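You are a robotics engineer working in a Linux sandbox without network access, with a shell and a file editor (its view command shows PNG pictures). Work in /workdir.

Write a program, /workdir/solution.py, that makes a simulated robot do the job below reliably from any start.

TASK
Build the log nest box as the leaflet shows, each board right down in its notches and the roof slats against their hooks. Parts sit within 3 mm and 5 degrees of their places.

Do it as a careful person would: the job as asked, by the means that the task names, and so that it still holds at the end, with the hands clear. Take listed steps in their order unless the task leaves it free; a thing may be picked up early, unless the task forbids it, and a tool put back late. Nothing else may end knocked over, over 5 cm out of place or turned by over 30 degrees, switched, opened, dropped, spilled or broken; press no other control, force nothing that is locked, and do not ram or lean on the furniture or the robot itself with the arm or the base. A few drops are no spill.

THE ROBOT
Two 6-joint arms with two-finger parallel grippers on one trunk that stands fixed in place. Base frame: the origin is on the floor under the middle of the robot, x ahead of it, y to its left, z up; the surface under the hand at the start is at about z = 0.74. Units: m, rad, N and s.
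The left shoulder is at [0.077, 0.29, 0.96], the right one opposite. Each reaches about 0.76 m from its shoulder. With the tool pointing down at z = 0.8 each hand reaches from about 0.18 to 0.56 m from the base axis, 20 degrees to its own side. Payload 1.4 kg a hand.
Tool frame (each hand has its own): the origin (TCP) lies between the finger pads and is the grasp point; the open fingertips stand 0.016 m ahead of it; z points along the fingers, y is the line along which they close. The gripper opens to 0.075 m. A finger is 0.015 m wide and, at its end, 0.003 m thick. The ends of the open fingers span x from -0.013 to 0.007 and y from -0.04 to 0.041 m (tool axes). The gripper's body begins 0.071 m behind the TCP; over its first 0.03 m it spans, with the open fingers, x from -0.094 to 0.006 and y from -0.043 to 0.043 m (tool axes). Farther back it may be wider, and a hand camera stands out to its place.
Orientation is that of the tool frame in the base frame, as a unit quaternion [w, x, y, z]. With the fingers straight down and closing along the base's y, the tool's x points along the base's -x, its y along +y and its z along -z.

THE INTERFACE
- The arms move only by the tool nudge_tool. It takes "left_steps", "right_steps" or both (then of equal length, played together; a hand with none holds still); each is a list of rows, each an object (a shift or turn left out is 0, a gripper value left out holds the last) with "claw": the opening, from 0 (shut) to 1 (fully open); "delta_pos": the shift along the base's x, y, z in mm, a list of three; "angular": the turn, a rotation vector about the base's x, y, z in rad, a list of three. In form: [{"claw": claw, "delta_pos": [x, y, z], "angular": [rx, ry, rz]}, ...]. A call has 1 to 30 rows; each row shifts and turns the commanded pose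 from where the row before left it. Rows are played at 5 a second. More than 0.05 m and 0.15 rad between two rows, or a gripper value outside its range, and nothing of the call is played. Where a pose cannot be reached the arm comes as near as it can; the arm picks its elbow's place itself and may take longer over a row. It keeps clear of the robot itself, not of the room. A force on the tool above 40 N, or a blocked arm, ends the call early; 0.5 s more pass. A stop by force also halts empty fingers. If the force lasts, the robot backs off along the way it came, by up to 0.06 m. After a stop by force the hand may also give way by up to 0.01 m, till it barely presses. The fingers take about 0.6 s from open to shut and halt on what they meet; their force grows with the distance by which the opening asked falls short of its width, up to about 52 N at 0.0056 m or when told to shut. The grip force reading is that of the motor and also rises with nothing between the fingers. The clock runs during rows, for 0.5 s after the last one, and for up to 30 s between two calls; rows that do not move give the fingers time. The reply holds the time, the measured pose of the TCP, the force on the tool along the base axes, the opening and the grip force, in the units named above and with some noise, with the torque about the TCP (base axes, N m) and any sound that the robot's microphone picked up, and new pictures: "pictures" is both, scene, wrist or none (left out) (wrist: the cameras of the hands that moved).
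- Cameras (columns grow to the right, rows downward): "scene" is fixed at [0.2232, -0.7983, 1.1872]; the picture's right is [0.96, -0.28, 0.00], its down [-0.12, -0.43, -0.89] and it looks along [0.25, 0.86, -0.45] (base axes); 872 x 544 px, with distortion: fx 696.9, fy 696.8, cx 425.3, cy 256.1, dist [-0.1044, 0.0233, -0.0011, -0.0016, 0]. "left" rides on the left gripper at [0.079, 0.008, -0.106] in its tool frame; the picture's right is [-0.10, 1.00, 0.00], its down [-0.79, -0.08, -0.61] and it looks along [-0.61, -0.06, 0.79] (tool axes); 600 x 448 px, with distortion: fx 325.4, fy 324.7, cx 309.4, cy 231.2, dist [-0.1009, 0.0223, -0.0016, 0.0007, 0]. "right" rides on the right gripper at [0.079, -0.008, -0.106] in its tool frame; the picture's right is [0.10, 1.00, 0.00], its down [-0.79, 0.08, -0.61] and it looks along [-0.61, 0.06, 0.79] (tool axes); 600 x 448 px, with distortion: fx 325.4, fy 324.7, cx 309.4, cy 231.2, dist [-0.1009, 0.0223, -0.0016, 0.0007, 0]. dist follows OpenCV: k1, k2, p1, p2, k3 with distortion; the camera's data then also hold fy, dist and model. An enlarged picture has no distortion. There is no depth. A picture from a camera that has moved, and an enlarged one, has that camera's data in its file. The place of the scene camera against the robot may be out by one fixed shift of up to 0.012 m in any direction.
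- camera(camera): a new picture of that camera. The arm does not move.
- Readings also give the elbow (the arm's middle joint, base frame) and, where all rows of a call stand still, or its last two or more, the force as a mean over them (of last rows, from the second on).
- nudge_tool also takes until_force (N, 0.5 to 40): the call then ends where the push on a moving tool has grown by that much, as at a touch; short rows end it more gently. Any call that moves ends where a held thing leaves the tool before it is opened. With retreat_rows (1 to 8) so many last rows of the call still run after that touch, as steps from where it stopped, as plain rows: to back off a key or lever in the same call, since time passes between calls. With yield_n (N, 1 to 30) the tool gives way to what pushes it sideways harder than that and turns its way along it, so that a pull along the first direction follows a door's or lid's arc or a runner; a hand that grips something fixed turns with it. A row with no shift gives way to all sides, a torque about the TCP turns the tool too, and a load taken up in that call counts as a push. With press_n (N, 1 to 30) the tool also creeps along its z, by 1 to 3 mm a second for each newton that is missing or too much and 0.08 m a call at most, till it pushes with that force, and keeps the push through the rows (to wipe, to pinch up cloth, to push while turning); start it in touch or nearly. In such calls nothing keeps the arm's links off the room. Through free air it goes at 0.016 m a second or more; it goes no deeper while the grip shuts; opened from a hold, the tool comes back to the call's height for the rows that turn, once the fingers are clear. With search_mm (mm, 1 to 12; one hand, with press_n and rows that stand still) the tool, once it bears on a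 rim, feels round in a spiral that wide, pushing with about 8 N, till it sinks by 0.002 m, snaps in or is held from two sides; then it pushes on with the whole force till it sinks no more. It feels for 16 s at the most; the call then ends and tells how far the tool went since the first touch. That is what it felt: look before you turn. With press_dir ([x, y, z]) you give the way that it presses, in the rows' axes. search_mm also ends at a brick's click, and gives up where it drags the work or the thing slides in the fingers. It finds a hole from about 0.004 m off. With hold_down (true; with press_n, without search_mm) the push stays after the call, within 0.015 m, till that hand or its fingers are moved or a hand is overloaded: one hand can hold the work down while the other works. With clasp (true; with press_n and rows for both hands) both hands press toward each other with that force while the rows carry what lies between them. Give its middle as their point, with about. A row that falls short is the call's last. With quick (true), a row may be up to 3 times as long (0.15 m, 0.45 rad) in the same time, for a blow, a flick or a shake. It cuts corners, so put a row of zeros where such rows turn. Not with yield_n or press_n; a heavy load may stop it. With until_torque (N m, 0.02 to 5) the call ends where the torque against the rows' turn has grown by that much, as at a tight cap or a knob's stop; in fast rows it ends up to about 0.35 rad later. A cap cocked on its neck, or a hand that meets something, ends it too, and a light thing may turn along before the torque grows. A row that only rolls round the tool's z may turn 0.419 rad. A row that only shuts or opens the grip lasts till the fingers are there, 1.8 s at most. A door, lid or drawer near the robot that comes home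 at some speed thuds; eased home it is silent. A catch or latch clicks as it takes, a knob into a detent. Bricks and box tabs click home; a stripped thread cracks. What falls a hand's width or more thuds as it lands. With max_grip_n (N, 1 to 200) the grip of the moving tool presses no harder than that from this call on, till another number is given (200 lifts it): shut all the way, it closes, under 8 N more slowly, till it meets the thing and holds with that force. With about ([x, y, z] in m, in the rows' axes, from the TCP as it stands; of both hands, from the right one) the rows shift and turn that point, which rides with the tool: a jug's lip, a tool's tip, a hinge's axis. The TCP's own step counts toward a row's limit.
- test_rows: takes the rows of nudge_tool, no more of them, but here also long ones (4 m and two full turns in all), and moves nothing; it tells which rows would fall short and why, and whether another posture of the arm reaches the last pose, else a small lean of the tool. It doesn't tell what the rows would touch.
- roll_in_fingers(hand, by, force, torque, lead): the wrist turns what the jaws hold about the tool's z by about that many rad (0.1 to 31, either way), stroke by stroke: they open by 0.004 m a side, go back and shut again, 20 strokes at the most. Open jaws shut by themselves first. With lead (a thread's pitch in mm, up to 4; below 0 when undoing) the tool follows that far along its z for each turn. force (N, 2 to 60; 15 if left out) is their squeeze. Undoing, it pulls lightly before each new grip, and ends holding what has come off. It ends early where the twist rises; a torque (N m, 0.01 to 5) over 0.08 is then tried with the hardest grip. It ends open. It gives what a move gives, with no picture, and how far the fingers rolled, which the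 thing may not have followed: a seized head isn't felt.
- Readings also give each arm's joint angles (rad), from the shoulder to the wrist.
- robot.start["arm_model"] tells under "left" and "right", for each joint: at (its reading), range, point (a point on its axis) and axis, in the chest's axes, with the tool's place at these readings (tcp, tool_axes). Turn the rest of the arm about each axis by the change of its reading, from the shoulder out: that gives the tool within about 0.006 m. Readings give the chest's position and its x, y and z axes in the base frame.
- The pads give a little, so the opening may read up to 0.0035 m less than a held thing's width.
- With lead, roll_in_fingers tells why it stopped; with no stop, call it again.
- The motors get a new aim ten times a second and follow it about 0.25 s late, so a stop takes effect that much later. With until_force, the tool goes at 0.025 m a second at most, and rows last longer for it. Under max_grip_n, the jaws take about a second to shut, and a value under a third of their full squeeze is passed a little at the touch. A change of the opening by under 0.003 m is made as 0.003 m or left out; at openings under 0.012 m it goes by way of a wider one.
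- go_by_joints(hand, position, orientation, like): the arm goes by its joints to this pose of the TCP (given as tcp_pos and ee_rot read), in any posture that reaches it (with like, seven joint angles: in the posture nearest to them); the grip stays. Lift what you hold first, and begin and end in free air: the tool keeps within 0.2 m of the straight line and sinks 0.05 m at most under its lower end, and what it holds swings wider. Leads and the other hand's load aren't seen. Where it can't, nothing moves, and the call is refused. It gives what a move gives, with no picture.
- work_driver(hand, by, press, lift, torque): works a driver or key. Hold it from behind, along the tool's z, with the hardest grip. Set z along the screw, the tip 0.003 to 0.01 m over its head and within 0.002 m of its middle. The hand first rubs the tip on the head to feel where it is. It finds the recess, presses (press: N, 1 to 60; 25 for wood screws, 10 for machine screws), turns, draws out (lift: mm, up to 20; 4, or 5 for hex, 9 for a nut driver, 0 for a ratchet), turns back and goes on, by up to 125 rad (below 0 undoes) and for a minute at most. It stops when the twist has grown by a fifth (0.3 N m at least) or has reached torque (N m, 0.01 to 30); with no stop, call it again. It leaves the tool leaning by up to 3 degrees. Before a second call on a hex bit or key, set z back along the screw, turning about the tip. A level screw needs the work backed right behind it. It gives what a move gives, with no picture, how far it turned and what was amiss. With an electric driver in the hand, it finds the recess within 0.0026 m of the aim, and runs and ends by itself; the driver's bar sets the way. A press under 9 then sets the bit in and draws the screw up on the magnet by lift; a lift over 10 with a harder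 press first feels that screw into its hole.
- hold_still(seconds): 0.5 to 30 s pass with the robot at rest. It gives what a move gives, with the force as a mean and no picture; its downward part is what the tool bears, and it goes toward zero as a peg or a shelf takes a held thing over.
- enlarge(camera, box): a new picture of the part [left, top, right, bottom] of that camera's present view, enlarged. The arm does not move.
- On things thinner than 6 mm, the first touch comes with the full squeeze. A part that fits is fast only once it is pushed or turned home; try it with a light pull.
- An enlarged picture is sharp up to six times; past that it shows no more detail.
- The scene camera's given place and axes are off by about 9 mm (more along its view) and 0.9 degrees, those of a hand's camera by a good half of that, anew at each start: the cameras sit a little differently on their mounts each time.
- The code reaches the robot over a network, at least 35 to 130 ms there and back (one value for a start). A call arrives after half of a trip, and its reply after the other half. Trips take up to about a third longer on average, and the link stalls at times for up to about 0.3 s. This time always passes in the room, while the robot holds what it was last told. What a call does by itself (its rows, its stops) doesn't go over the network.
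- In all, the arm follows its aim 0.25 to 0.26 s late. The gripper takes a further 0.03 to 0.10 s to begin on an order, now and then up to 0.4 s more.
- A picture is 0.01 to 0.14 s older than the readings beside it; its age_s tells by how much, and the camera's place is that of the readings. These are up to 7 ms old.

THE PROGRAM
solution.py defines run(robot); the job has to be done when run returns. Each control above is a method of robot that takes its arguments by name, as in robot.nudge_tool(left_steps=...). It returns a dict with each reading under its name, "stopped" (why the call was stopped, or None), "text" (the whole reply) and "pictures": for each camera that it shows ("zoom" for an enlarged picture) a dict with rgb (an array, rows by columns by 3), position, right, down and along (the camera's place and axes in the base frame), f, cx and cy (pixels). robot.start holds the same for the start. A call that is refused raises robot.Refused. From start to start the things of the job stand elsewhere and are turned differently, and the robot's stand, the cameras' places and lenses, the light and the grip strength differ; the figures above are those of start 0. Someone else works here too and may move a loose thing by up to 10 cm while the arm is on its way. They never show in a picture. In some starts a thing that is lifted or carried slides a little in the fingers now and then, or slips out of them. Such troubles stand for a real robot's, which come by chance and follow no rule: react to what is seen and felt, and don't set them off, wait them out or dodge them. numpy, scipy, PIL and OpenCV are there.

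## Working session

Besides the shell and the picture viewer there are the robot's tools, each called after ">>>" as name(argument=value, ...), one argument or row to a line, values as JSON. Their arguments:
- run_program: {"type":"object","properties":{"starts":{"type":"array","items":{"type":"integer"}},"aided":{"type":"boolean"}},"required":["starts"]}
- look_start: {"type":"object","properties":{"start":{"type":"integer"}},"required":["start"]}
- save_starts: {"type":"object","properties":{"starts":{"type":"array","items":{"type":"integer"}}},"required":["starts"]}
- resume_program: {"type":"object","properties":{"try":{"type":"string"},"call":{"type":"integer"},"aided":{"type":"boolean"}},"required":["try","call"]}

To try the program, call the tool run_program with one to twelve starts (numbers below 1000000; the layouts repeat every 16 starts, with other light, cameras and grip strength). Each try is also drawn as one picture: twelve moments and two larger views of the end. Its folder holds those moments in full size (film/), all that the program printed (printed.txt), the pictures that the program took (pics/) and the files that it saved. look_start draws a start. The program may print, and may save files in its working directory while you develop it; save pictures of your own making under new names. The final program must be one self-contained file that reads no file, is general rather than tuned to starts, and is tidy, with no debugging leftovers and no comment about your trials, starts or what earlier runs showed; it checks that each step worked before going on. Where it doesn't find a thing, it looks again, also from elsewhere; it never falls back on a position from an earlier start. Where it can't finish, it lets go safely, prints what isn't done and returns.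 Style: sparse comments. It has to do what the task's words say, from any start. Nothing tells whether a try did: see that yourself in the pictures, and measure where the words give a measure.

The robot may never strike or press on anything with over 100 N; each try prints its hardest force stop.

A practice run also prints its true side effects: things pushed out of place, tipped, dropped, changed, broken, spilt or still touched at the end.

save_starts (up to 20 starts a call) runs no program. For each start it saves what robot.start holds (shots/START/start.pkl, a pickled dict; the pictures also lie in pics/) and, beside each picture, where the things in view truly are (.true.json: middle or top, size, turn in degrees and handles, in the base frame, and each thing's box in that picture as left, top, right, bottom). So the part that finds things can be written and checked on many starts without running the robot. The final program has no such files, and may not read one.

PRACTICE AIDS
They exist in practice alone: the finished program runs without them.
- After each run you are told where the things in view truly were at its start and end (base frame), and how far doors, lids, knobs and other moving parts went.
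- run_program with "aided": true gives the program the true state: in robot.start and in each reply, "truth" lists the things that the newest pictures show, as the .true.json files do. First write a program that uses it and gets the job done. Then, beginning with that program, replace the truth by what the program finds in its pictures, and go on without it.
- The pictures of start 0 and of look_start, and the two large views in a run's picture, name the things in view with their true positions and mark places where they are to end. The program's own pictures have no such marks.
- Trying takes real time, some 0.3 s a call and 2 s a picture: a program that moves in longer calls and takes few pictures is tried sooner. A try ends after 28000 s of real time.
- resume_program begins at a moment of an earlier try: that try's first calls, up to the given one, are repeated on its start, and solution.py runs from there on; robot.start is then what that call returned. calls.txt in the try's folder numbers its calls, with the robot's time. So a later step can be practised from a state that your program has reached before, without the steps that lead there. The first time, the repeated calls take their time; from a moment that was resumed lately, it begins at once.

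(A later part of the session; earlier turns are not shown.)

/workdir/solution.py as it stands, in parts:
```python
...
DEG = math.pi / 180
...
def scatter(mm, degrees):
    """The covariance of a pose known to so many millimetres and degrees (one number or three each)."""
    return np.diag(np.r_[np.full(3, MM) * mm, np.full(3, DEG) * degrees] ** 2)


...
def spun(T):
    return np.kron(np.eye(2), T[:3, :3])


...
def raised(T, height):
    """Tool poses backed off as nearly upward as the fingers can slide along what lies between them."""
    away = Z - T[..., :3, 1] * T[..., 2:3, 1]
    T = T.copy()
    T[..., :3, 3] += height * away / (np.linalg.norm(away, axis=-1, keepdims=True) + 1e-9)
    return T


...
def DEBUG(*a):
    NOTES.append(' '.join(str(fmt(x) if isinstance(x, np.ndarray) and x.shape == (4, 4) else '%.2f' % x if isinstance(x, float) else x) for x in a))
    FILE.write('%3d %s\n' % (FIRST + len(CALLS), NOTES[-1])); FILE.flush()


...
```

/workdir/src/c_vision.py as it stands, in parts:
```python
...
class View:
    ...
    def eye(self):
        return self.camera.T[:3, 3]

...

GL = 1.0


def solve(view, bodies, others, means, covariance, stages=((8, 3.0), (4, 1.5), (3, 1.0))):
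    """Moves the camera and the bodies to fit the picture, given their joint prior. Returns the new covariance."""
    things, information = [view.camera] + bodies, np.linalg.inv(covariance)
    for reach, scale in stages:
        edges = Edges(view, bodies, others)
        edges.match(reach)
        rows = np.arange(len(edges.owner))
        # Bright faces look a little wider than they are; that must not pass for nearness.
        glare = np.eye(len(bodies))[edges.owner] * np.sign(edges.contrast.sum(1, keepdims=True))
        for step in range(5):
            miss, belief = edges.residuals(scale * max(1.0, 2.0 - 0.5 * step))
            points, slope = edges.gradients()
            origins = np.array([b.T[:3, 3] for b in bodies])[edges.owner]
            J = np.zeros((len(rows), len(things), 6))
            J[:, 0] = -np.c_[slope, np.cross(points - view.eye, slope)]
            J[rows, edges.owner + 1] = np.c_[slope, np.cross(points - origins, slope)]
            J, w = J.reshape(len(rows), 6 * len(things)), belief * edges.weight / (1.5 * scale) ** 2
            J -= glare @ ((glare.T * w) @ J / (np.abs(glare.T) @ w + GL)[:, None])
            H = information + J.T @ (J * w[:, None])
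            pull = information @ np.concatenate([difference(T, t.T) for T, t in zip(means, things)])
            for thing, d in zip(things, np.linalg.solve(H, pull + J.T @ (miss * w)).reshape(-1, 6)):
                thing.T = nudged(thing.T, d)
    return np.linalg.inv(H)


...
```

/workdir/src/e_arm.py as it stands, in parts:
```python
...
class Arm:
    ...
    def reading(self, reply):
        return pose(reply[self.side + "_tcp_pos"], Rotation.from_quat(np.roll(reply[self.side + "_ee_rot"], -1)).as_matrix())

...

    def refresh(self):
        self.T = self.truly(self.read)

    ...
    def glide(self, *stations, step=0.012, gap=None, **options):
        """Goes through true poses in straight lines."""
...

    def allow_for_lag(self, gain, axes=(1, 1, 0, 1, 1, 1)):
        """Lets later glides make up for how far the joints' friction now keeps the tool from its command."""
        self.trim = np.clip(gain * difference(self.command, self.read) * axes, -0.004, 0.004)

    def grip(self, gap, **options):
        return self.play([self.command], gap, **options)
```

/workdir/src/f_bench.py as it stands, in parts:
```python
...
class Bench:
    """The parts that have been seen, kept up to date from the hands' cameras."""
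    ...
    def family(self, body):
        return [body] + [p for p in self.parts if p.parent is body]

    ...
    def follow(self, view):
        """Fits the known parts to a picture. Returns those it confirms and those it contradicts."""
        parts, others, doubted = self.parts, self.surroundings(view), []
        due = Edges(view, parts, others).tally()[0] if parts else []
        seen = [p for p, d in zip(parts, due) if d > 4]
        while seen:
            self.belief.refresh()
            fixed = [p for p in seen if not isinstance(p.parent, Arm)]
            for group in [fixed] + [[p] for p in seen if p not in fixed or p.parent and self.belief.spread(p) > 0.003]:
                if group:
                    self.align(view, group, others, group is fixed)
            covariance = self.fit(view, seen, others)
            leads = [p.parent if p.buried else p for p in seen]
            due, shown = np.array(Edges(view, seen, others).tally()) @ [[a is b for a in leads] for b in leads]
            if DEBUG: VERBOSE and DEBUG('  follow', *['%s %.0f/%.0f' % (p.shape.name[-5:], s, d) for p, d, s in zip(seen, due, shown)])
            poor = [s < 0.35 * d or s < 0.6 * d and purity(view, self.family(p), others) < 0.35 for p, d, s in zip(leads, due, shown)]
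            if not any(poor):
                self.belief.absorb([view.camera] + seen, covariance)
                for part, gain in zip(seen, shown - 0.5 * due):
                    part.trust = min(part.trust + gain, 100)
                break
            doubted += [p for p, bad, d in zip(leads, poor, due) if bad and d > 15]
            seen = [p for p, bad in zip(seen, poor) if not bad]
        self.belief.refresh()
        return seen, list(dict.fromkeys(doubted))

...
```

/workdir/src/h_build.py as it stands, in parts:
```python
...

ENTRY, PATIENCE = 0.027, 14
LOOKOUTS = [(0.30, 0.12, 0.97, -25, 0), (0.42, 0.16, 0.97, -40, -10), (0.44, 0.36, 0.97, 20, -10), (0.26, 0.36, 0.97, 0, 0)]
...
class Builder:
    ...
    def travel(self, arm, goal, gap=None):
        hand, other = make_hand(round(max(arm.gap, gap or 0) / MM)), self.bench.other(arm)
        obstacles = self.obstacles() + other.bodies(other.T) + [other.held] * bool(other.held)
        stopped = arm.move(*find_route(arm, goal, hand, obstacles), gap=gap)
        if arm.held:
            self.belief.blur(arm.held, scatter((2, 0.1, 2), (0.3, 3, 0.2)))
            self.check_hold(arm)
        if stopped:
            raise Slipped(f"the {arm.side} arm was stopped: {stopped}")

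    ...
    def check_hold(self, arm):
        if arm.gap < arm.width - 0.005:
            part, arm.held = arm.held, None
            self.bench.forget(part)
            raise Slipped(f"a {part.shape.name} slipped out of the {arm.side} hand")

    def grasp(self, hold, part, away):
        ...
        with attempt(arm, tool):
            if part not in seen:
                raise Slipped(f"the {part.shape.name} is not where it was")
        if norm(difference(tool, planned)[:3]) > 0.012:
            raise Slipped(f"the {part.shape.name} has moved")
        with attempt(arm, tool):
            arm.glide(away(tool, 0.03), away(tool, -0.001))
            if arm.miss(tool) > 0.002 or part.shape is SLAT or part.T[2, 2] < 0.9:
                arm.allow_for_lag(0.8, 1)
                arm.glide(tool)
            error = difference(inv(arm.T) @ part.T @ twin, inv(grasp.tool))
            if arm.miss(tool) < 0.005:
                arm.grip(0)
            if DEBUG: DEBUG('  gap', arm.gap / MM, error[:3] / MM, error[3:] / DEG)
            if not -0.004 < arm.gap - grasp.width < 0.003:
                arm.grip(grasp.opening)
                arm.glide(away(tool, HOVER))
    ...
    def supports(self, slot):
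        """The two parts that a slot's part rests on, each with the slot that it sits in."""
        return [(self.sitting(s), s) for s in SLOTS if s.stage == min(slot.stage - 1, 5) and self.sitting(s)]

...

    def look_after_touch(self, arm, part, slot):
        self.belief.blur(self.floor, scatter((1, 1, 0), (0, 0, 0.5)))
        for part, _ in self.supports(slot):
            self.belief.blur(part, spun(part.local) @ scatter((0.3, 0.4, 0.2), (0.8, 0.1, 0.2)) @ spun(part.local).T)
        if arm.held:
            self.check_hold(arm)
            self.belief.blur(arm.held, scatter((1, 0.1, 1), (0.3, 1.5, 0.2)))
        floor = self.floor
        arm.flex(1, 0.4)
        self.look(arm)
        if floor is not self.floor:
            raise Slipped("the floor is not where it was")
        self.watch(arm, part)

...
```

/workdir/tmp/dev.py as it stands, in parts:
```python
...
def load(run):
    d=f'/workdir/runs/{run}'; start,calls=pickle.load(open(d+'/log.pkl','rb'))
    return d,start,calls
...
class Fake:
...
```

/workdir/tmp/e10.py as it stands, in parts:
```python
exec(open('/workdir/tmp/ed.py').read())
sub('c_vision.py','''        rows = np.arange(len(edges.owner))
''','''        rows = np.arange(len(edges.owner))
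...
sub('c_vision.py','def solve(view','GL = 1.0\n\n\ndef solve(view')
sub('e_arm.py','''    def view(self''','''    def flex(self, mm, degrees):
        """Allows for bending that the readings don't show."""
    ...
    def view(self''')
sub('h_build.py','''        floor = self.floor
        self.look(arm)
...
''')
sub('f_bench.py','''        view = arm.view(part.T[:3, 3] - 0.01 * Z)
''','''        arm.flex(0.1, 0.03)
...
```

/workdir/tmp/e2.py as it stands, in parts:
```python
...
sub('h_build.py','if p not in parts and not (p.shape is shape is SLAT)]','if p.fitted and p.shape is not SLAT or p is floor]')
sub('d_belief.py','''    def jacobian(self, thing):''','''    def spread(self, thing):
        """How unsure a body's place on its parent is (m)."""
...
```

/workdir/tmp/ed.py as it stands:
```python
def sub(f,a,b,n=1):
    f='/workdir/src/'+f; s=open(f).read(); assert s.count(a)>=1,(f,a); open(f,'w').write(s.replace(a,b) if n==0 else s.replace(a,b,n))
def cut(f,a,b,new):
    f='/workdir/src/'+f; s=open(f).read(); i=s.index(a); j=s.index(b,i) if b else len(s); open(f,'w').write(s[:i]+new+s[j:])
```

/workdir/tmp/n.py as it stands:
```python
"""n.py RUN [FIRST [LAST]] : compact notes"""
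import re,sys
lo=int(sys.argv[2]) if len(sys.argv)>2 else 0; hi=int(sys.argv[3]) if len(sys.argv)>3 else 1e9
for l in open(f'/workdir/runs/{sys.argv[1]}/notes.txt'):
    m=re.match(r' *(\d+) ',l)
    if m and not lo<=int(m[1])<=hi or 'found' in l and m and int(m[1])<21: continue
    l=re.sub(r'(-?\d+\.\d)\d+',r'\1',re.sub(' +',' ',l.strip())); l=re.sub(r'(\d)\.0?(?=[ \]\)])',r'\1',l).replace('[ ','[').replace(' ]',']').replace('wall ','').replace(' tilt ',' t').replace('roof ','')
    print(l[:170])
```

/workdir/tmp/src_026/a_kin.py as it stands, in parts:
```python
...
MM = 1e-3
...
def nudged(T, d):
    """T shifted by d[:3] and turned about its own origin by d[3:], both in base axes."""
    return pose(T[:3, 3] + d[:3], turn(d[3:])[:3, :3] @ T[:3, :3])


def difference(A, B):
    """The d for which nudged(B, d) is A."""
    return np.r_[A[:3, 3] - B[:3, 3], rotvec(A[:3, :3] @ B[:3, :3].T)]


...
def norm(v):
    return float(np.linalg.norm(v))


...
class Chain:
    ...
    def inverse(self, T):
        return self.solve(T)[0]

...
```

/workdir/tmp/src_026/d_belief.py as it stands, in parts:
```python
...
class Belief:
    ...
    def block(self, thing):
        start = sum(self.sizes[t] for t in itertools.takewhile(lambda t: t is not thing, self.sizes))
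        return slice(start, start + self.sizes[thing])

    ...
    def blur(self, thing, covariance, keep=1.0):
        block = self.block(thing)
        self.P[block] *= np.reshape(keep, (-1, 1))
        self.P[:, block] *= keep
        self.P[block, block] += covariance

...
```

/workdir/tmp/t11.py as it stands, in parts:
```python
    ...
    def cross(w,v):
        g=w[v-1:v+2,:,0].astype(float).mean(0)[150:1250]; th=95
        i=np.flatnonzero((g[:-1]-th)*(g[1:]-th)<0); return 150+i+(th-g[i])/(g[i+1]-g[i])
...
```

```bash
cd /workdir && cat tmp/hooks.py; cat tmp/ed.py; cat tmp/pk.py; cat tmp/keep.sh; cat tmp/st.py
```

```text
import pickle, time, traceback
np.set_printoptions(precision=2, suppress=True, linewidth=170)
NOTES, VERBOSE = [], False


def fmt(T):
    return '(%.1f %.1f %.1f | %.1f tilt %.1f)' % (*(T[:3, 3] * 1000), heading(T) / DEG, math.acos(min(1, abs(T[2, 2]))) / DEG)


def DEBUG(*a):
    NOTES.append(' '.join(str(fmt(x) if isinstance(x, np.ndarray) and x.shape == (4, 4) else '%.2f' % x if isinstance(x, float) else x) for x in a))
    FILE.write('%3d %s\n' % (FIRST + len(CALLS), NOTES[-1])); FILE.flush()


def bare(r):
    return {**r, 'pictures': {k: {a: b for a, b in p.items() if a != 'rgb'} for k, p in r.get('pictures', {}).items()}}


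CALLS = []


class Recorder:
    def __init__(self, robot):
        self.robot, self.start, self.Refused = robot, robot.start, robot.Refused

    def __getattr__(self, name):
        def call(**k):
            t = time.time()
            try:
                r = getattr(self.robot, name)(**k)
            except self.Refused as e:
                CALLS.append((name, k, str(e), time.time() - t)); DEBUG('REFUSED', str(e)[:200])
                raise
            CALLS.append((name, k, bare(r), time.time() - t))
            if name == 'nudge_tool' and 'out of reach' in r['text']: DEBUG('REACH', r['text'].split('out of reach')[1][35:130].split('\n')[0])
            if r.get('stopped'): DEBUG('STOPPED', r['stopped'], r['text'][:200].replace('\n', ' '))
            return r
        return call


import io, base64, zlib
FIRST = 0


def named():
    return {k: v for k, v in globals().items() if isinstance(v, (Shape, type))}


class Packer(pickle.Pickler):
    def persistent_id(self, obj):
        if isinstance(obj, Recorder): return 'robot'
        if isinstance(obj, (Shape, type)): return next((k for k, v in named().items() if v is obj), None)


def unpack(text, robot):
    u = pickle.Unpickler(io.BytesIO(zlib.decompress(base64.b64decode(text))))
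    u.persistent_load = lambda k: robot if k == 'robot' else globals()[k]
    return u.load()


def snapshot(bench):
    f = io.BytesIO(); Packer(f).dump(bench)
    open('state_%d.txt' % (FIRST + len(CALLS)), 'wb').write(base64.b64encode(zlib.compress(f.getvalue())))


plain_step = Builder.step
Builder.step = lambda self: (snapshot(self.bench), plain_step(self))[1]
inner_run = run
if 'STATE' in globals():
    FIRST = STATE[0]

    def inner_run(robot):
        global Bench
        bench, real = unpack(STATE[1], robot), Bench
        Bench = lambda robot: bench
        builder = Builder(robot)
        Bench = real
        resumed(builder) if "resumed" in globals() else builder.build()
        builder.wind_up()


def run(robot):
    global FILE
    FILE = open('notes.txt', 'w')
    t = time.time()
    try:
        inner_run(Recorder(robot))
    except Exception:
        print(traceback.format_exc()[-900:]); DEBUG(traceback.format_exc())
    finally:
        print('calls %d, real %.0f s, in calls %.0f s' % (len(CALLS), time.time() - t, sum(c[3] for c in CALLS)))
        pickle.dump((robot.start, CALLS), open('log.pkl', 'wb'))
def sub(f,a,b,n=1):
    f='/workdir/src/'+f; s=open(f).read(); assert s.count(a)>=1,(f,a); open(f,'w').write(s.replace(a,b) if n==0 else s.replace(a,b,n))
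def cut(f,a,b,new):
    f='/workdir/src/'+f; s=open(f).read(); i=s.index(a); j=s.index(b,i) if b else len(s); open(f,'w').write(s[:i]+new+s[j:])
"""pk.py NNN : the placements that needed more than one touch"""
import re,sys,glob,numpy as np
v=lambda l:np.array(re.search(r'\[([^\]]*)\]',l)[1].split(),float)
f1=lambda a:'('+' '.join('%.1f'%x for x in a)+')'
ALL={}
for f in sorted(glob.glob(f'/workdir/runs/{sys.argv[1]}*/notes.txt')):
    seq=[];kind=''
    for l in open(f):
        if ' take ' in l: kind=l.split('(')[0].split()[-1]; side=l.split()[2][0]
        if 'entry' in l: seq=[v(l)]; at=l.split()[0]
        if 'down [' in l: seq.append(v(l))
        if ('placed' in l or 'go down' in l) and len(seq)>1:
            ALL.setdefault(kind,[]).append(np.r_[seq[0],seq[1]])
            if len(seq)>2 and len(sys.argv)<3: print(f.split('start')[1].split('/')[0],at,side,kind,len(seq)-1,*map(f1,seq[:5]))
            seq=[]
for k,a in ALL.items(): print(k,len(a),'entry/down mean',f1(np.mean(a,0)),'sd',f1(np.std(a,0)))
# copies the pictures of runs to where they last
for d in /workdir/runs/$1*; do k=/workdir/keep/$(basename $d); mkdir -p $k; cp $d/pics/*_zoom.png $k/; done; du -sh /workdir/keep
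exec(open('/workdir/tmp/dev.py').read())
import io,base64,zlib
class Recorder: pass
exec(open('/workdir/tmp/hooks.py').read().split('FIRST = 0')[1].split('def snapshot')[0])
def state(run,n):
    st=load(run)[1]
    if 'arm_model' not in st or 'left' not in st['pictures']: st=load('023_start33')[1]
    J=Builder(Fake(st)); J.bench=B=unpack(open(f'/workdir/runs/{run}/state_{n}.txt').read(),None); J.arms,J.belief,J.look=B.arms,B.belief,B.look; return J
_state=state
def state(run,n):
    J=_state(run,n)
    for a in J.arms:
        if not hasattr(a,'lens'): a.lens=(325.,np.array([305,228.]),np.array([600,448]))
    return J
```

```bash
cd /workdir && python tmp/pk.py 027; cat tmp/dev.py; cat tmp/w.py; cat tmp/tr.py; ls runs | wc -l; df -h /workdir | tail -1
```

```text
38 101 l board 2 (2.2 -3.4 23.2) (-0.5 2.0 10.3) (-0.6 0.2 0.6)
38 145 l board 2 (-2.3 3.4 19.2) (1.6 0.0 10.9) (-0.1 -0.1 0.6)
38 269 r gable 2 (-0.0 0.8 28.0) (1.6 -0.4 11.0) (-0.3 0.3 0.8)
38 428 l ridge 7 (-1.7 -1.2 23.8) (0.8 -1.1 11.4) (4.3 0.5 10.4) (0.6 1.6 11.2) (0.6 1.6 11.2)
41 61 l board 3 (-1.5 0.9 25.6) (-1.1 0.2 4.8) (-2.0 -0.1 10.4) (0.1 -0.0 0.7)
41 85 l board 3 (-3.0 1.5 30.0) (0.2 1.3 9.8) (0.4 -1.7 9.9) (-0.1 -0.1 0.8)
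41 151 l board 2 (-1.8 -0.2 27.8) (0.1 -1.1 9.6) (0.2 0.2 0.5)
41 399 r ridge 2 (-1.2 2.2 27.1) (0.1 0.5 10.8) (0.0 0.2 0.8)
43 71 r board 2 (-0.1 1.4 28.7) (0.0 -0.3 7.8) (-0.7 0.6 0.2)
43 161 r board 3 (0.5 -0.3 30.8) (0.1 0.9 9.7) (-0.0 0.1 8.8) (-0.2 -0.1 0.8)
43 402 l ridge 11 (-1.6 -3.5 16.2) (2.3 -3.3 11.0) (2.3 -3.0 11.4) (3.8 -2.1 11.3) (4.1 -1.7 11.4)
46 252 l gable 11 (2.5 0.8 28.2) (-0.6 0.1 5.0) (-0.6 0.1 5.5) (-0.4 0.0 5.3) (-0.2 -0.0 4.8)
47 120 l board 2 (1.5 3.6 24.8) (2.0 0.0 10.2) (-0.7 0.2 0.4)
47 180 l board 2 (2.4 4.2 24.1) (1.4 2.5 19.8) (-0.4 -0.4 0.3)
47 258 r gable 9 (2.5 1.3 24.6) (0.1 -0.3 14.8) (-1.8 -0.2 4.5) (-1.6 -0.2 3.9) (-1.4 -0.1 3.8)
47 424 l ridge 11 (-1.0 3.1 17.8) (0.6 1.1 11.4) (0.1 -0.0 3.0) (0.1 0.0 3.1) (0.1 -0.2 3.4)
47 465 l ridge 11 (0.4 4.5 18.4) (0.6 3.4 11.4) (0.7 2.6 11.3) (0.4 1.0 11.3) (1.8 -0.1 9.3)
47 506 l ridge 11 (-1.1 3.3 17.0) (0.8 1.6 11.5) (0.9 2.3 11.5) (0.6 2.3 11.4) (0.6 -3.1 11.4)
board 50 entry/down mean (-0.9 1.1 27.5 0.1 0.1 2.3) sd (1.7 1.7 2.9 0.5 0.6 4.1)
gable 10 entry/down mean (-0.3 0.5 25.3 -0.1 -0.0 3.7) sd (2.5 1.0 3.4 0.7 0.3 4.8)
slat 16 entry/down mean (-0.1 2.4 27.6 1.3 0.4 0.7) sd (1.7 3.0 3.2 1.2 1.6 0.8)
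ridge 7 entry/down mean (-1.1 1.2 20.0 0.8 0.3 9.8) sd (0.7 2.6 3.7 0.7 1.9 3.5)
import glob,pickle,json,time,sys
DEBUG=None;VERBOSE=False
for f in sorted(glob.glob('/workdir/src/[a-y]_*.py')): exec(compile(open(f).read(),f,'exec'))
np.set_printoptions(precision=2,suppress=True,linewidth=170)
def draw(view,bodies,sc=2,wire=False,gamma=.7):
    im=cv2.resize((255*(view.rgb[...,::-1]/255.)**gamma).astype(np.uint8),None,fx=sc,fy=sc,interpolation=cv2.INTER_CUBIC)
    if not bodies: return im
    e=Edges(view,list(bodies))
    if len(e.owner):
        px=view.project(e.points())[0]
        e.match(3); m,b=e.residuals(1.0)
        for p,bb in zip(px,b):
            cv2.circle(im,tuple(np.round(((p+.5)*sc-.5)*16).astype(int)),int(1.1*16),(0,255,0) if bb>.3 else (255,0,255),-1,cv2.LINE_AA,4)
    for b in bodies if wire else []:
        px,d=view.project(apply(b.T,b.shape.edges))
        for (a,c),dd in zip(px,d):
            if dd.min()>.01: cv2.line(im,tuple(np.round(((a+.5)*sc-.5)*16).astype(int)),tuple(np.round(((c+.5)*sc-.5)*16).astype(int)),(255,255,0),1,cv2.LINE_AA,4)
    return im
def mont(ims,nc,out='/workdir/tmp/a.png',maxw=1800):
    h=max(i.shape[0] for i in ims); w=max(i.shape[1] for i in ims); nr=(len(ims)+nc-1)//nc
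    M=np.zeros((nr*h,nc*w,3),np.uint8)
    for k,i in enumerate(ims): M[k//nc*h:k//nc*h+i.shape[0],k%nc*w:k%nc*w+i.shape[1]]=i
    if M.shape[1]>maxw: M=cv2.resize(M,None,fx=maxw/M.shape[1],fy=maxw/M.shape[1],interpolation=cv2.INTER_AREA)
    cv2.imwrite(out,M)
def tcp(r,h):
    e=r[h+'_ee_rot']; return pose(r[h+'_tcp_pos'],Rotation.from_quat([*e[1:],e[0]]).as_matrix())
def fmt(T): return '(%.1f %.1f %.1f | %.1f tilt %.1f)'%(*(T[:3,3]*1000),heading(T)/DEG,math.acos(min(1,abs(T[2,2])))/DEG)
def show(*a): print(*[fmt(x) if isinstance(x,np.ndarray) and x.shape==(4,4) else '%.2f'%x if isinstance(x,float) else x for x in a])
def load(run):
    d=f'/workdir/runs/{run}'; start,calls=pickle.load(open(d+'/log.pkl','rb'))
    return d,start,calls
def picture(d,calls,i):
    p=dict(calls[i][2]['pictures']['zoom']); p['rgb']=cv2.imread(sorted(glob.glob(d+'/pics/*_zoom.png') or glob.glob(d.replace('runs','keep')+'/*_zoom.png'),key=lambda f:int(f.split('/')[-1].split('_')[0]))[sum(c[0]=='enlarge' for c in calls[:i])])[...,::-1].copy(); return p
class Fake:
    Refused=ValueError
    def __init__(s,start): s.start=start
    def enlarge(s,**k): return {'pictures':{'zoom':s.pic}}
class Replay:
    """plays back a run's replies, whatever is asked"""
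    Refused=ValueError
    def __init__(s,run): s.d,s.start,s.calls=load(run); s.i=0
    def __getattr__(s,name):
        def call(**k):
            if s.i>=len(s.calls): raise EOFError
            c=s.calls[s.i]; assert c[0]==name,(s.i,c[0],name)
            r=dict(c[2])
            if name=='enlarge': r['pictures']={'zoom':picture(s.d,s.calls,s.i)}
            s.i+=1; return r
        return call
"""w.py RUN FIRST LAST : compact notes without the routine lines"""
import subprocess,sys,re
L=subprocess.run(['python','/workdir/tmp/n.py']+sys.argv[1:],capture_output=True,text=True).stdout.splitlines(); n=0
for l in L:
    if re.search(r'square|outlook| gap ',l): continue
    if 'entry' in l or 'TROUBLE' in l or 'placed' in l: n=0
    n+='down [' in l
    if n>3 and ('watch' in l or 'down [' in l and n%3): continue
    print(re.sub(r' play .*| moved .*| tool .*| clock.*','',l)[:110])
"""tr.py RUN NAME CALLS... : truth of things near the floor, in floor axes"""
exec(open('/workdir/tmp/dev.py').read())
d,start,calls=load(sys.argv[1])
for i in map(int,sys.argv[3:]):
    j=i-1
    while 'truth' not in calls[j][2] or not calls[j][2]['truth']: j-=1
    tr=calls[j][2]['truth']; fl=[t for t in tr if 'floor' in t['name']]
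    print(i,j,[(t['name'][:9],np.round((np.array(t['centre'])-(fl[0]['centre'] if fl else 0))*1000).astype(int).tolist(),{k:v for k,v in t.items() if k in('turn','turned','tilt','yaw','size')}) for t in tr if sys.argv[2] in t['name']], 'F',[calls[j-1][2].get(s+'_force') for s in ('left','right')])
71
/dev/vda        252G  5.5G   76G   7% /
```

```bash
cd /workdir && ls runs/027_start47 runs/027_start47/film; python tmp/w.py 027_start47 | tail -90 | cut -c1-170
```

```text
runs/027_start47:
calls.txt
film
film.png
log.pkl
notes.txt
pics
printed.txt
solution.py
state_109.txt
state_131.txt
state_150.txt
state_168.txt
state_191.txt
state_20.txt
state_210.txt
state_224.txt
state_245.txt
state_290.txt
state_304.txt
state_338.txt
state_359.txt
state_39.txt
state_390.txt
state_411.txt
state_459.txt
state_500.txt
state_541.txt
state_549.txt
state_56.txt
state_562.txt
state_565.txt
state_572.txt
state_575.txt
state_583.txt
state_74.txt
state_91.txt

runs/027_start47/film:
00_0s.png
01_48s.png
02_72s.png
03_113s.png
04_165s.png
05_230s.png
06_286s.png
07_395s.png
08_558s.png
09_733s.png
10_815s.png
11_926s.png
403 entry True True off [-0.9 2 28.3]
407 watch True [0 0.2 0 0 0 -0.1]
407 down [1.6 0.9 0.9] [0.4 -0.2 -0.1]
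411 watch True [-0 -0.2 0 -0 0 0]
411 placed [1.7 0.3 0.8] [0.2 -0.1 -0.5] 0 (473.9 19.7 749.5 | 101.1 t0.2)
411 choose ridge 8 0.8
414 take left ridge (295.7 126 750.3 | 100.3 t0.4)
422 watch True [-0.5 0.1 0.3 -0.2 0.1 0]
424 refind floor (474 20.1 749.5 | 101.2 t0.3) 149.2 236.4
424 entry True True off [-1 3 17.8]
426 refind floor (474 19.8 749.4 | 101.2 t0.3) 166.1 254.6
428 watch True [-0.1 0.2 -0 0 0 0.1]
428 down [0.5 1 11.4] [-1.2 0 0.1]
430 refind floor (474.9 19.5 749.4 | 101.5 t0.2) 177.8 267.4
431 watch True [-0.2 -0.3 -0.1 -0.1 0 0]
431 down [0 -0 3] [-0 -0.4 -0]
433 refind floor (474.5 20.1 749.4 | 101.6 t0.3) 178.5 271.4
434 watch True [0.1 -0.1 -0 -0.1 0 -0]
434 down [0.1 0 3.1] [0 -0.6 0]
436 refind floor (474 19.5 749.3 | 101.6 t0.2) 176.8 273.7
437 watch True [-0.2 0.1 0 -0 0 0]
439 refind floor (474.5 19 749.4 | 101.8 t0.3) 174.9 265.4
442 refind floor (474.3 19.4 749.4 | 101.8 t0.3) 167.9 268.8
443 down [-0.2 -0.1 3.3] [-0.4 -0.8 -0]
448 refind floor (474.3 19.4 749.5 | 101.7 t0.3) 172.5 270.3
451 refind floor (475.3 20.4 749.4 | 101.7 t0.3) 173.8 271.1
452 down [0.1 -0 3] [-0 -0.1 -0]
454 refind floor (474.2 20.2 749.3 | 101.7 t0.4) 168.2 269.5
457 refind floor (473.9 19.7 749.3 | 101.6 t0.3) 166 259.0
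459 TROUBLE the ridge would not go down
463 watch True [-0.1 0.1 -0.1 -0 0 0]
465 refind floor (474.5 19.7 749.5 | 101.7 t0.1) 152.2 231.6
465 entry True True off [0.4 4.4 18.4]
467 refind floor (474.9 19.2 749.4 | 101.7 t0.1) 168.3 257.5
469 watch True [0 0.2 -0 -0 0 0.1]
469 down [0.6 3.3 11.4] [-0.5 -0.1 0.1]
472 watch True [-0.1 -0.1 -0 0 0 -0]
472 down [0.7 2.5 11.3] [-0.2 -0.1 0.3]
475 watch True [0.2 -0.1 -0 -0 0 -0]
475 down [0.3 0.9 11.3] [-0 -0 0]
477 refind floor (475.2 18.1 749.3 | 101.8 t0.2) 171.5 256.0
478 watch True [-0.2 0.3 -0 0 0 0]
480 refind floor (475.5 18.9 749.4 | 102 t0.3) 179.4 279.0
483 refind ridge (476.4 16.4 916.2 | 11.1 t2) 63.2 95.0
484 down [-0.4 -0 7.2] [0 1.7 -0]
493 down [-0.4 0.2 3.6] [0.7 -0.3 0]
500 TROUBLE the ridge would not go down
504 watch True [-0.1 0.1 -0.1 -0 0 0]
506 entry True False off [-1.1 3.2 17]
510 watch True [0 0.4 0 -0.2 0 0]
510 down [0.7 1.5 11.4] [-1 -0.2 0.1]
513 watch True [0.1 -0.6 -0 -0.2 0 -0]
513 down [0.8 2.3 11.4] [0.1 -0.2 0.3]
516 watch True [-0.1 0.2 0 -0.1 0 0]
516 down [0.5 2.2 11.3] [0.4 -0.2 0.3]
519 watch True [0.5 -0.3 -0 -0.2 0 -0]
525 down [-0.6 0 4.1] [-0 -0.5 0]
534 down [-0.2 -0.1 3.8] [-0 0.5 -0]
536 refind slat (485.1 -6.8 916.8 | 12.3 t35.1) 42.6 49.5
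536 refind ridge (482.6 17.7 914.1 | 11.3 t3.7) 58.9 92.5
539 refind ridge (483.1 19 914.3 | 11.6 t3.6) 55.8 93.1
539 refind ridge (483 19 914.3 | 11.6 t3.6) 56 93.7
541 TROUBLE the ridge would not go down
549 set down (447.8 -150.3 750.3 | -0.2 t0.3) (445 -150 750 | 0 t0)
549 choose ridge 8 1.1
552 take right ridge (447.4 -150.1 750.3 | -0.3 t0.2)
560 watch True [-0.5 -0.1 0.3 -0 0.1 -0]
562 refind floor (477.7 18.2 749.4 | 101.8 t0.2) 138.4 241.7
562 refind floor (477.7 18.2 749.4 | 101.8 t0.2) 138.3 241.7
562 entry True False off [-1.6 -1.1 21.9]
562 TROUBLE the ridge or the house is not where it should be
562 inspect [485.5 -6.9 916.1] left (438.3 -2.4 1016.3 | 23.3 t23.6)
570 watch True [-0.7 -0.1 0.1 0 0.1 0]
572 refind floor (477.8 18.3 749.4 | 101.7 t0.2) 150 251.6
572 refind floor (477.8 18.3 749.4 | 101.7 t0.2) 150 251.5
572 entry True False off [-1.4 -0.4 20.1]
572 TROUBLE the ridge or the house is not where it should be
572 inspect [485.5 -6.8 916] left (432.3 -24.5 1019 | 31.2 t27.9)
583 set down (442.5 -196.8 751 | -39.9 t0.7) (445 -200 750 | -40 t0)
583 choose ridge 8 3.4
585 take right ridge (442.4 -196.8 750.8 | -40 t0.6)
593 watch True [-0.5 -0 0.3 -0 0 0]
595 entry True False off [-1.1 0 19.3]
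599 watch True [-0.2 0.2 -0 0 -0 -0.1]
599 down [0 -0.1 1.2] [0 -0.1 -0.2]
604 watch True [-0.2 -0.2 0 0 0 0.2]
604 placed [-0.8 0.8 1.3] [0.1 0 -0.5] 0 (478.2 18.3 749.4 | 101.5 t0.2)
604 inspect [484.4 -11.7 899.2] right (481.8 -60.2 1009 | 96.5 t22.3)
607 inspect [472.5 47.3 899.4] right (472.8 -21.2 1024.1 | 105.6 t30.6)
609 end [-0.2 -1 0.5] [-0.7 -1.1 0.8] [-2.9 0.7 0.6] [1.3 0.1 1.4] [-2.4 0.4 0.7] [2.5 1 1.8] [-0.8 0.7 1.3]
```

```bash
cd /workdir && cat > tmp/t60.py <<'EOF'
exec(open('/workdir/tmp/dev.py').read())
import matplotlib; matplotlib.use('Agg'); import matplotlib.pyplot as plt
EOF
python tmp/t60.py 2>&1 | tail -1
cat > tmp/lagdata.py <<'EOF'
exec(open('/workdir/tmp/dev.py').read())
def lagdata(run):
    d,start,calls=load(run); out={}
    B=Bench(Fake(start))
    for arm in B.arms:
        s=arm.side; cmd=arm.reading(start); prev=arm.chain.inverse(cmd); rows=[]
        for i,(name,k,r,_) in enumerate(calls):
            if name!='nudge_tool' or s+'_steps' not in k or isinstance(r,str): continue
            path=[cmd]
            for row in k[s+'_steps']:
                cmd=nudged(cmd,np.r_[np.array(row['delta_pos'])*MM,row['angular']]); path.append(cmd)
            read=arm.reading(r)
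            if r['stopped'] or 'out of reach' in r['text']: cmd=read; prev=arm.chain.inverse(read); continue
            q=arm.chain.inverse(read); qc=arm.chain.inverse(np.array(path))
            rows.append(dict(i=i,q=q,prev=prev,path=qc,load=arm.load(q),read=read,cmd=cmd,gap=r[s+'_finger_gap'],n=len(path)-1,way=norm(difference(path[-1],path[0])[:3]),dz=path[-1][2,3]-path[0][2,3]))
            prev=q
        out[s]=(arm,rows)
    return out
EOF
cat > tmp/t60.py <<'EOF'
exec(open('/workdir/tmp/lagdata.py').read())
ims=[]
for run in ('027_start47','027_start43','027_start38'):
  for s,(arm,rows) in lagdata(run).items():
    R=[r for r in rows if r['way']>0.06]
    lag=np.array([r['path'][-1]-r['q'] for r in R]); last=np.array([r['path'][-1]-r['path'][-3] for r in R]); ld=np.array([r['load'] for r in R])
    print(run,s,len(R))
    for j in range(6):
        ok=np.abs(last[:,j])>0.03
        A=np.c_[np.ones(ok.sum()),np.sign(last[ok,j]),ld[ok,j]-ld[ok,j].mean()]
        c=np.linalg.lstsq(A,lag[ok,j],rcond=None)[0]; print('  ',j,ok.sum(),c*1000,'res %.1f'%(np.std(lag[ok,j]-A@c)*1000),'sd %.1f'%(np.std(lag[:,j])*1000))
EOF
OMP_NUM_THREADS=1 python tmp/t60.py
```

```text
ModuleNotFoundError: No module named 'matplotlib'
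027_start47 left 55
   0 48 [1.64 4.19 0.  ] res 5.3 sd 6.5
   1 38 [-4.72 10.38 -0.28] res 7.5 sd 11.5
   2 43 [-5.96  5.63 -7.77] res 12.0 sd 13.3
   3 32 [ 6.63  5.63 -2.54] res 8.6 sd 9.7
   4 31 [-0.88  4.99 -9.1 ] res 4.9 sd 7.2
   5 52 [  0.88   2.79 -61.08] res 5.1 sd 5.8
027_start47 right 49
   0 40 [-3.33  2.3   0.  ] res 4.8 sd 5.9
   1 30 [-0.65  1.77  0.12] res 5.0 sd 5.9
   2 30 [ 0.09  3.12 -4.62] res 10.5 sd 10.2
   3 31 [-1.02  5.82 -7.94] res 9.3 sd 11.6
   4 28 [-1.03  5.81 -7.46] res 2.8 sd 6.2
   5 43 [  -3.33    4.35 -246.19] res 7.3 sd 8.8
027_start43 left 45
   0 38 [-1.11  1.1   0.  ] res 3.1 sd 3.2
   1 32 [ 0.33  5.71 -0.2 ] res 4.8 sd 6.9
   2 28 [-4.25  3.5  -3.43] res 6.3 sd 10.2
   3 30 [  1.25   1.62 -11.47] res 7.4 sd 10.2
   4 24 [-1.73  4.37  3.5 ] res 4.2 sd 5.3
   5 36 [  -1.78    2.96 -150.25] res 5.6 sd 6.4
027_start43 right 48
   0 40 [-1.28  2.29  0.  ] res 2.3 sd 3.1
   1 24 [ 0.9   5.82 -0.3 ] res 3.9 sd 5.9
   2 28 [0.06 4.77 0.01] res 4.6 sd 5.7
   3 25 [-2.42  5.06 -8.56] res 6.8 sd 7.8
   4 28 [-1.41  4.51  9.44] res 2.6 sd 4.3
   5 43 [  -1.5     3.27 -238.62] res 3.6 sd 5.9
027_start38 left 42
   0 34 [-1.53  3.94  0.  ] res 3.4 sd 5.1
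   1 34 [-2.48  3.82  0.13] res 4.9 sd 6.0
   2 31 [ 4.4   4.2  -0.86] res 8.2 sd 8.8
   3 23 [-4.63  1.6  -6.21] res 5.8 sd 6.1
   4 14 [-0.9   5.07  4.69] res 2.2 sd 5.0
   5 35 [ -2.56   5.4  232.73] res 3.9 sd 6.1
027_start38 right 45
   0 38 [-1.37  1.19  0.  ] res 2.8 sd 3.2
   1 32 [-0.03  4.69 -0.1 ] res 5.9 sd 6.6
   2 24 [-4.46  3.53 -1.66] res 7.9 sd 7.7
   3 28 [2.01 3.92 4.1 ] res 6.4 sd 6.4
   4 19 [-0.79  6.64  5.05] res 2.1 sd 6.0
   5 36 [ 0.3   4.17 39.06] res 4.0 sd 5.4
```

```bash
cd /workdir && cat > tmp/t61.py <<'EOF'
exec(open('/workdir/tmp/lagdata.py').read())
np.set_printoptions(precision=1,suppress=True,linewidth=200)
arm,rows=lagdata('027_start47')['left']
for r in rows:
    if 411<r['i']<445 or 109<r['i']<131 or 460<r['i']<480:
        print(r['i'],r['n'],'dz%5.0f'%(r['dz']*1000),'dcmd',(r['path'][-1]-r['path'][0])*1000,'lag',(r['path'][-1]-r['q'])*1000,'xyz',difference(r['cmd'],r['read'])[:3]*1000)
EOF
OMP_NUM_THREADS=1 python tmp/t61.py | sed 's/  */ /g'
```

```text
111 5 dz -46 dcmd [ -5.8 135.1 70.6 -209. 1.1 -4.3] lag [ 0.3 -4.9 9.8 -6.4 -9.2 1.8] xyz [-1.4 -2. -0.5]
112 1 dz 1 dcmd [ 1.4 -7.8 7.5 -1.3 -4.8 3.3] lag [ 0.4 -10.2 4.1 -1.6 -6.4 -2.6] xyz [ 0.7 -0.9 1.6]
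113 1 dz 0 dcmd [0. 0. 0. 0. 0. 0.] lag [ 0.2 -10.5 3. 1.6 -6.3 -2.7] xyz [ 0.4 -0.9 1.9]
114 4 dz 45 dcmd [ 2.9 -137.3 -64.8 205.4 2. 6.9] lag [ 3.7 -18.9 -0.6 13.1 -4.6 2.8] xyz [ 0. -1.8 4.5]
115 11 dz 56 dcmd [ 684.2 766. -1434.6 663.6 -9.7 606. ] lag [ 6.3 8.4 -21.2 18.4 0.9 3.4] xyz [-1.5 -2.5 1.6]
118 2 dz -19 dcmd [ 1.4 1.9 71.1 -72.4 -9.6 -1.1] lag [ 6.1 0.4 -10.3 8.9 -1.7 0.5] xyz [-1.2 -2.9 2.4]
120 5 dz -34 dcmd [ 4.8 21.5 95.3 -122.3 -2.5 1.9] lag [ 4.9 12.3 39.2 -45.8 -0.4 2.2] xyz [ -2.4 -1.4 -15.3]
123 10 dz -2 dcmd [ 4.2 -1.2 9.1 -4.9 4.8 4. ] lag [ 5.7 8.2 16.4 -21.6 3.2 5. ] xyz [-1.6 -1.7 -7.9]
126 2 dz 8 dcmd [ -9.1 11. -52.5 39.6 -1.5 -8.7] lag [ 0.9 1.1 1.1 -12.2 -0.4 -1.4] xyz [ 1.9 -1.5 -1. ]
127 1 dz 0 dcmd [0. 0. 0. 0. 0. 0.] lag [ 3. 3.3 -3.2 1.1 2. 0.6] xyz [-0.4 -1. -0.7]
128 4 dz 46 dcmd [ -4.2 -22.8 -139.6 161.3 -2. -1.9] lag [ 0.5 -11.1 0.6 5. -1.1 0.6] xyz [-0.6 -0.2 4.9]
412 9 dz -205 dcmd [ 970.4 79.3 681.4 -986. 498.9 910.7] lag [ -0.7 -15.4 1. 16.3 -4.1 -0.7] xyz [-2.2 0.6 2.8]
414 5 dz -45 dcmd [ 16.4 158.5 81.1 -245.9 5.9 13.5] lag [ 6.1 -13.7 4.3 5.7 -0.2 4.9] xyz [-2. -1. 2.2]
415 1 dz 3 dcmd [ 4.7 -15.3 2.1 11. 0.3 3. ] lag [ 6.9 -21.3 1.5 15. -1.4 5.6] xyz [-2. -1.5 4.1]
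416 1 dz 0 dcmd [0. 0. 0. 0. 0. 0.] lag [ 9.1 -22. 0.9 15. 1.4 7.6] xyz [-1.9 -1.8 4.3]
417 4 dz 45 dcmd [ -5.4 -159.6 -83. 245.5 -1.9 -4.8] lag [ 2.9 -13.6 -18.2 12.6 -2.1 1.4] xyz [ 4.4 -3.7 7.4]
418 17 dz 157 dcmd [ 234. 658.1 -1513.1 854. 808.5 1674.8] lag [ 10.3 9.4 -30.8 17.8 14.2 11.2] xyz [-0.2 -3.8 4.6]
422 2 dz -18 dcmd [ 3.8 -11.7 92.5 -75. 8.3 4.8] lag [ 8.1 -4.8 -22.6 12.8 14.9 10.3] xyz [ 0.3 -2.6 9. ]
424 5 dz -34 dcmd [ 3.7 -7.9 149.3 -145.8 4. 6.2] lag [ 5.9 31.2 10.4 -17.4 3.9 7.3] xyz [ -0.3 -3. -16.4]
428 10 dz -2 dcmd [ 9.9 8.3 -4.5 -1.5 16.8 2.3] lag [ 7.6 19.5 5.4 -11. 1.5 8.8] xyz [ -1.3 -3.8 -10. ]
431 8 dz 1 dcmd [ 0.9 -2.6 0.9 3.4 -1.6 1.8] lag [ 8.6 19. 3.1 -5.7 -4.8 7.6] xyz [-2.7 -4.5 -9.6]
434 8 dz -0 dcmd [ 1.2 -2.5 4.5 -3.2 -1.9 0.6] lag [ 3.6 17. 6.8 -7.9 -12.2 3.3] xyz [ -2.3 -3.1 -10. ]
437 8 dz 0 dcmd [ 1.5 1.5 -3. 2.2 -1.1 4.5] lag [ 5.6 11.1 17.2 -18.4 -10.5 4.1] xyz [-2.6 -3.8 -9.8]
440 8 dz -0 dcmd [ -2.9 -10.5 16.8 -8.8 -3.2 1.1] lag [ 5.6 7. 23.2 -16.1 -10.1 6.8] xyz [-3.9 -2.5 -9.9]
443 8 dz 0 dcmd [-0.3 -2.7 3.5 1.7 3.4 -1.1] lag [ 5.4 31.1 3.7 1.9 -5.5 9.8] xyz [ -3.3 -2.1 -15.8]
463 2 dz -17 dcmd [ -3.2 -18. 96.8 -81.3 1.2 -2.3] lag [ 6. -11.4 -9.7 -0.3 -0.1 3.8] xyz [-0.3 -3.8 8.3]
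465 5 dz -34 dcmd [ 4.2 -9.3 151.3 -148.9 0.6 3.7] lag [ 6.2 21.1 29.8 -40.2 -0.7 7.4] xyz [ -0.2 -4.3 -16.6]
469 10 dz -2 dcmd [ 7.4 16.3 -20.3 11. 7.6 2.6] lag [ 6.1 34.4 12.2 -26.1 -5.5 7.8] xyz [ -0.2 -5.4 -18.3]
472 10 dz -0 dcmd [ 6. -3.4 9.4 -13.1 9.7 -3.2] lag [ 7. 25.7 27.6 -37.4 -5.5 6.2] xyz [ -1.1 -5.1 -18.4]
475 10 dz -0 dcmd [ 3.4 -6.4 13.9 -15.4 7.4 -0.6] lag [ 7.3 26.8 18. -23.3 -3.3 2.3] xyz [ -1.9 -3.9 -16.8]
478 10 dz 0 dcmd [ 9.4 -6. 11.4 -5.8 14.4 6.3] lag [ 7.8 21.4 4.7 -3.8 -15.4 5.8] xyz [ -4.2 -4.9 -11.8]
```

```bash
cd /workdir && cp -r src tmp/src_027b && cat > tmp/e11.py <<'EOF'
exec(open('/workdir/tmp/ed.py').read())
sub('c_vision.py','''GL = 1.0


''','')
sub('c_vision.py','@ w + GL)','@ w + 1)')
sub('d_belief.py','''    def refresh(self):
        for thing''','''    def sway(self, shares, covariance):
        """Blurs several things by one common motion, of which each takes its share."""
        J = np.zeros((len(self.P), 6))
        for thing, share in shares.items():
            J[self.block(thing)] = share * np.eye(6)
        self.P += J @ covariance @ J.T

    def refresh(self):
        for thing''')
cut('e_arm.py','    def allow_for_lag','    def grip','''    def allow_for_lag(self, gain=1.0, axes=(0, 1, 2, 3, 4, 5)):
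        """Lets later glides make up for how far friction and weight now keep the tool from its command."""
        self.trim[list(axes)] = np.clip(gain * difference(self.command, self.read), -0.012, 0.012)[list(axes)]

    def line_up(self, T):
        """Comes down toward a true pose in short steps, until the tool is on the line that leads there."""
        for height in (0.006, 0.004, 0.002, 0.0):
            self.allow_for_lag()
            self.glide(raised(T, height))
            d = difference(T, self.T)
            aside = np.cross(d[:3], (raised(T, 1.0) - T)[:3, 3])
            if DEBUG: DEBUG('  line', d[:3] / MM, d[3:] / DEG)
            if math.hypot(norm(aside), 0.05 * d[5]) < 0.0007:
                break
        self.allow_for_lag(0.9)

''')
sub('f_bench.py','''        return seen, list(dict.fromkeys(doubted))''','''        return seen, [p for p in dict.fromkeys(doubted) if not any(q.parent is p and q.fitted for q in seen)]''')
sub('h_build.py','ENTRY, PATIENCE = 0.027, 14','ENTRY, PATIENCE, SIDEWAYS = 0.032, 14, (0, 1, 3, 4, 5)')
sub('h_build.py','arm.allow_for_lag(0.8, 1)','arm.allow_for_lag(0.8)')
cut('h_build.py','    def look_after_touch','        if arm.held:\n            self.check_hold(arm)\n            self.belief.blur(arm.held, scatter((1,','''    def look_after_touch(self, arm, part, slot):
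        self.belief.blur(self.floor, scatter((0.7, 0.7, 0), (0, 0, 0.4)))
        self.belief.sway({p: min(p.local[2, 3] / 0.115, 1.2) for p in self.bench.family(self.floor)[1:]}, scatter((0.8, 0.8, 0), 0))
        for lower, _ in self.supports(slot):
            self.belief.blur(lower, spun(lower.local) @ scatter((0.3, 0.4, 0.2), (0.8, 0.1, 0.2)) @ spun(lower.local).T)
''')
EOF
python tmp/e11.py; grep -n "for part, _ in self.supports" runs/027_start47/solution.py
```

```text
1719:        for part, _ in self.supports(slot):
```

```bash
cd /workdir && for r in runs/027*; do echo $r; grep -E "square|placed" $r/notes.txt | grep -A1 square | grep -v '^--' | sed -E 's/^ *([0-9]+) +(square|placed) \[([^]]*)\].*/\2 \3/' | awk '{printf "%s(%.1f %.1f) ", substr($1,1,1),$2,$3} END{print ""}'; grep " end " $r/notes.txt | sed 's/  */ /g'; done
```

```text
runs/027_start38
s(1.2 0.1) p(0.4 -0.4) s(0.7 -0.4) p(-0.5 0.0) s(-0.8 -0.4) p(-0.0 0.1) s(1.2 0.3) p(-0.4 -0.2) s(-1.1 -0.1) p(0.1 -0.7) s(0.6 -0.6) p(0.1 0.5) s(-0.8 -1.0) p(-0.6 -1.3) 
460 end [ 0.85 -0.55 0.66] [ 0.58 -0.64 0.82] [-1.23 -0.58 1.14] [-0.88 1.5 0.59] [ 0.58 -0.49 1.59] [1.07 1.2 0.37] [-0.57 -1.03 1.47]
runs/027_start41
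s(-0.8 -0.8) p(0.1 0.4) s(-0.8 0.3) p(0.4 0.2) s(-0.8 0.5) p(-0.7 0.2) s(1.0 0.3) p(-0.1 -1.0) 
414 end [0.28 0.5 0.6 ] [1.14 0.01 0.38] [-0.74 -0. 1.18] [-1.32 0.77 0.05] [-0.31 -0.51 0.74] [-1.27 0.38 0.1 ] [ 0.67 -0.25 0.83]
runs/027_start43
s(1.3 0.2) p(-0.6 0.4) s(0.9 -0.1) p(-0.5 1.1) s(-0.9 0.3) p(0.4 0.1) 
runs/027_start46
s(1.3 0.8) p(-0.2 1.2) s(-1.0 -0.8) p(-0.1 -1.0) s(1.4 -0.0) p(-0.1 0.9) 
runs/027_start47
s(0.8 0.3) p(-0.3 -0.4) s(-0.8 0.2) p(0.1 -0.4) s(-1.1 -0.4) p(0.2 0.1) s(0.3 0.9) p(-0.6 0.1) s(-0.9 0.4) p(-0.3 0.3) s(-1.3 -1.2) p(-0.0 -0.2) s(-1.7 0.4) p(-0.8 0.8) 
609 end [-0.2 -1.03 0.5 ] [-0.72 -1.17 0.87] [-2.98 0.77 0.6 ] [1.36 0.12 1.41] [-2.48 0.42 0.74] [2.55 1.03 1.8 ] [-0.89 0.74 1.39]
```

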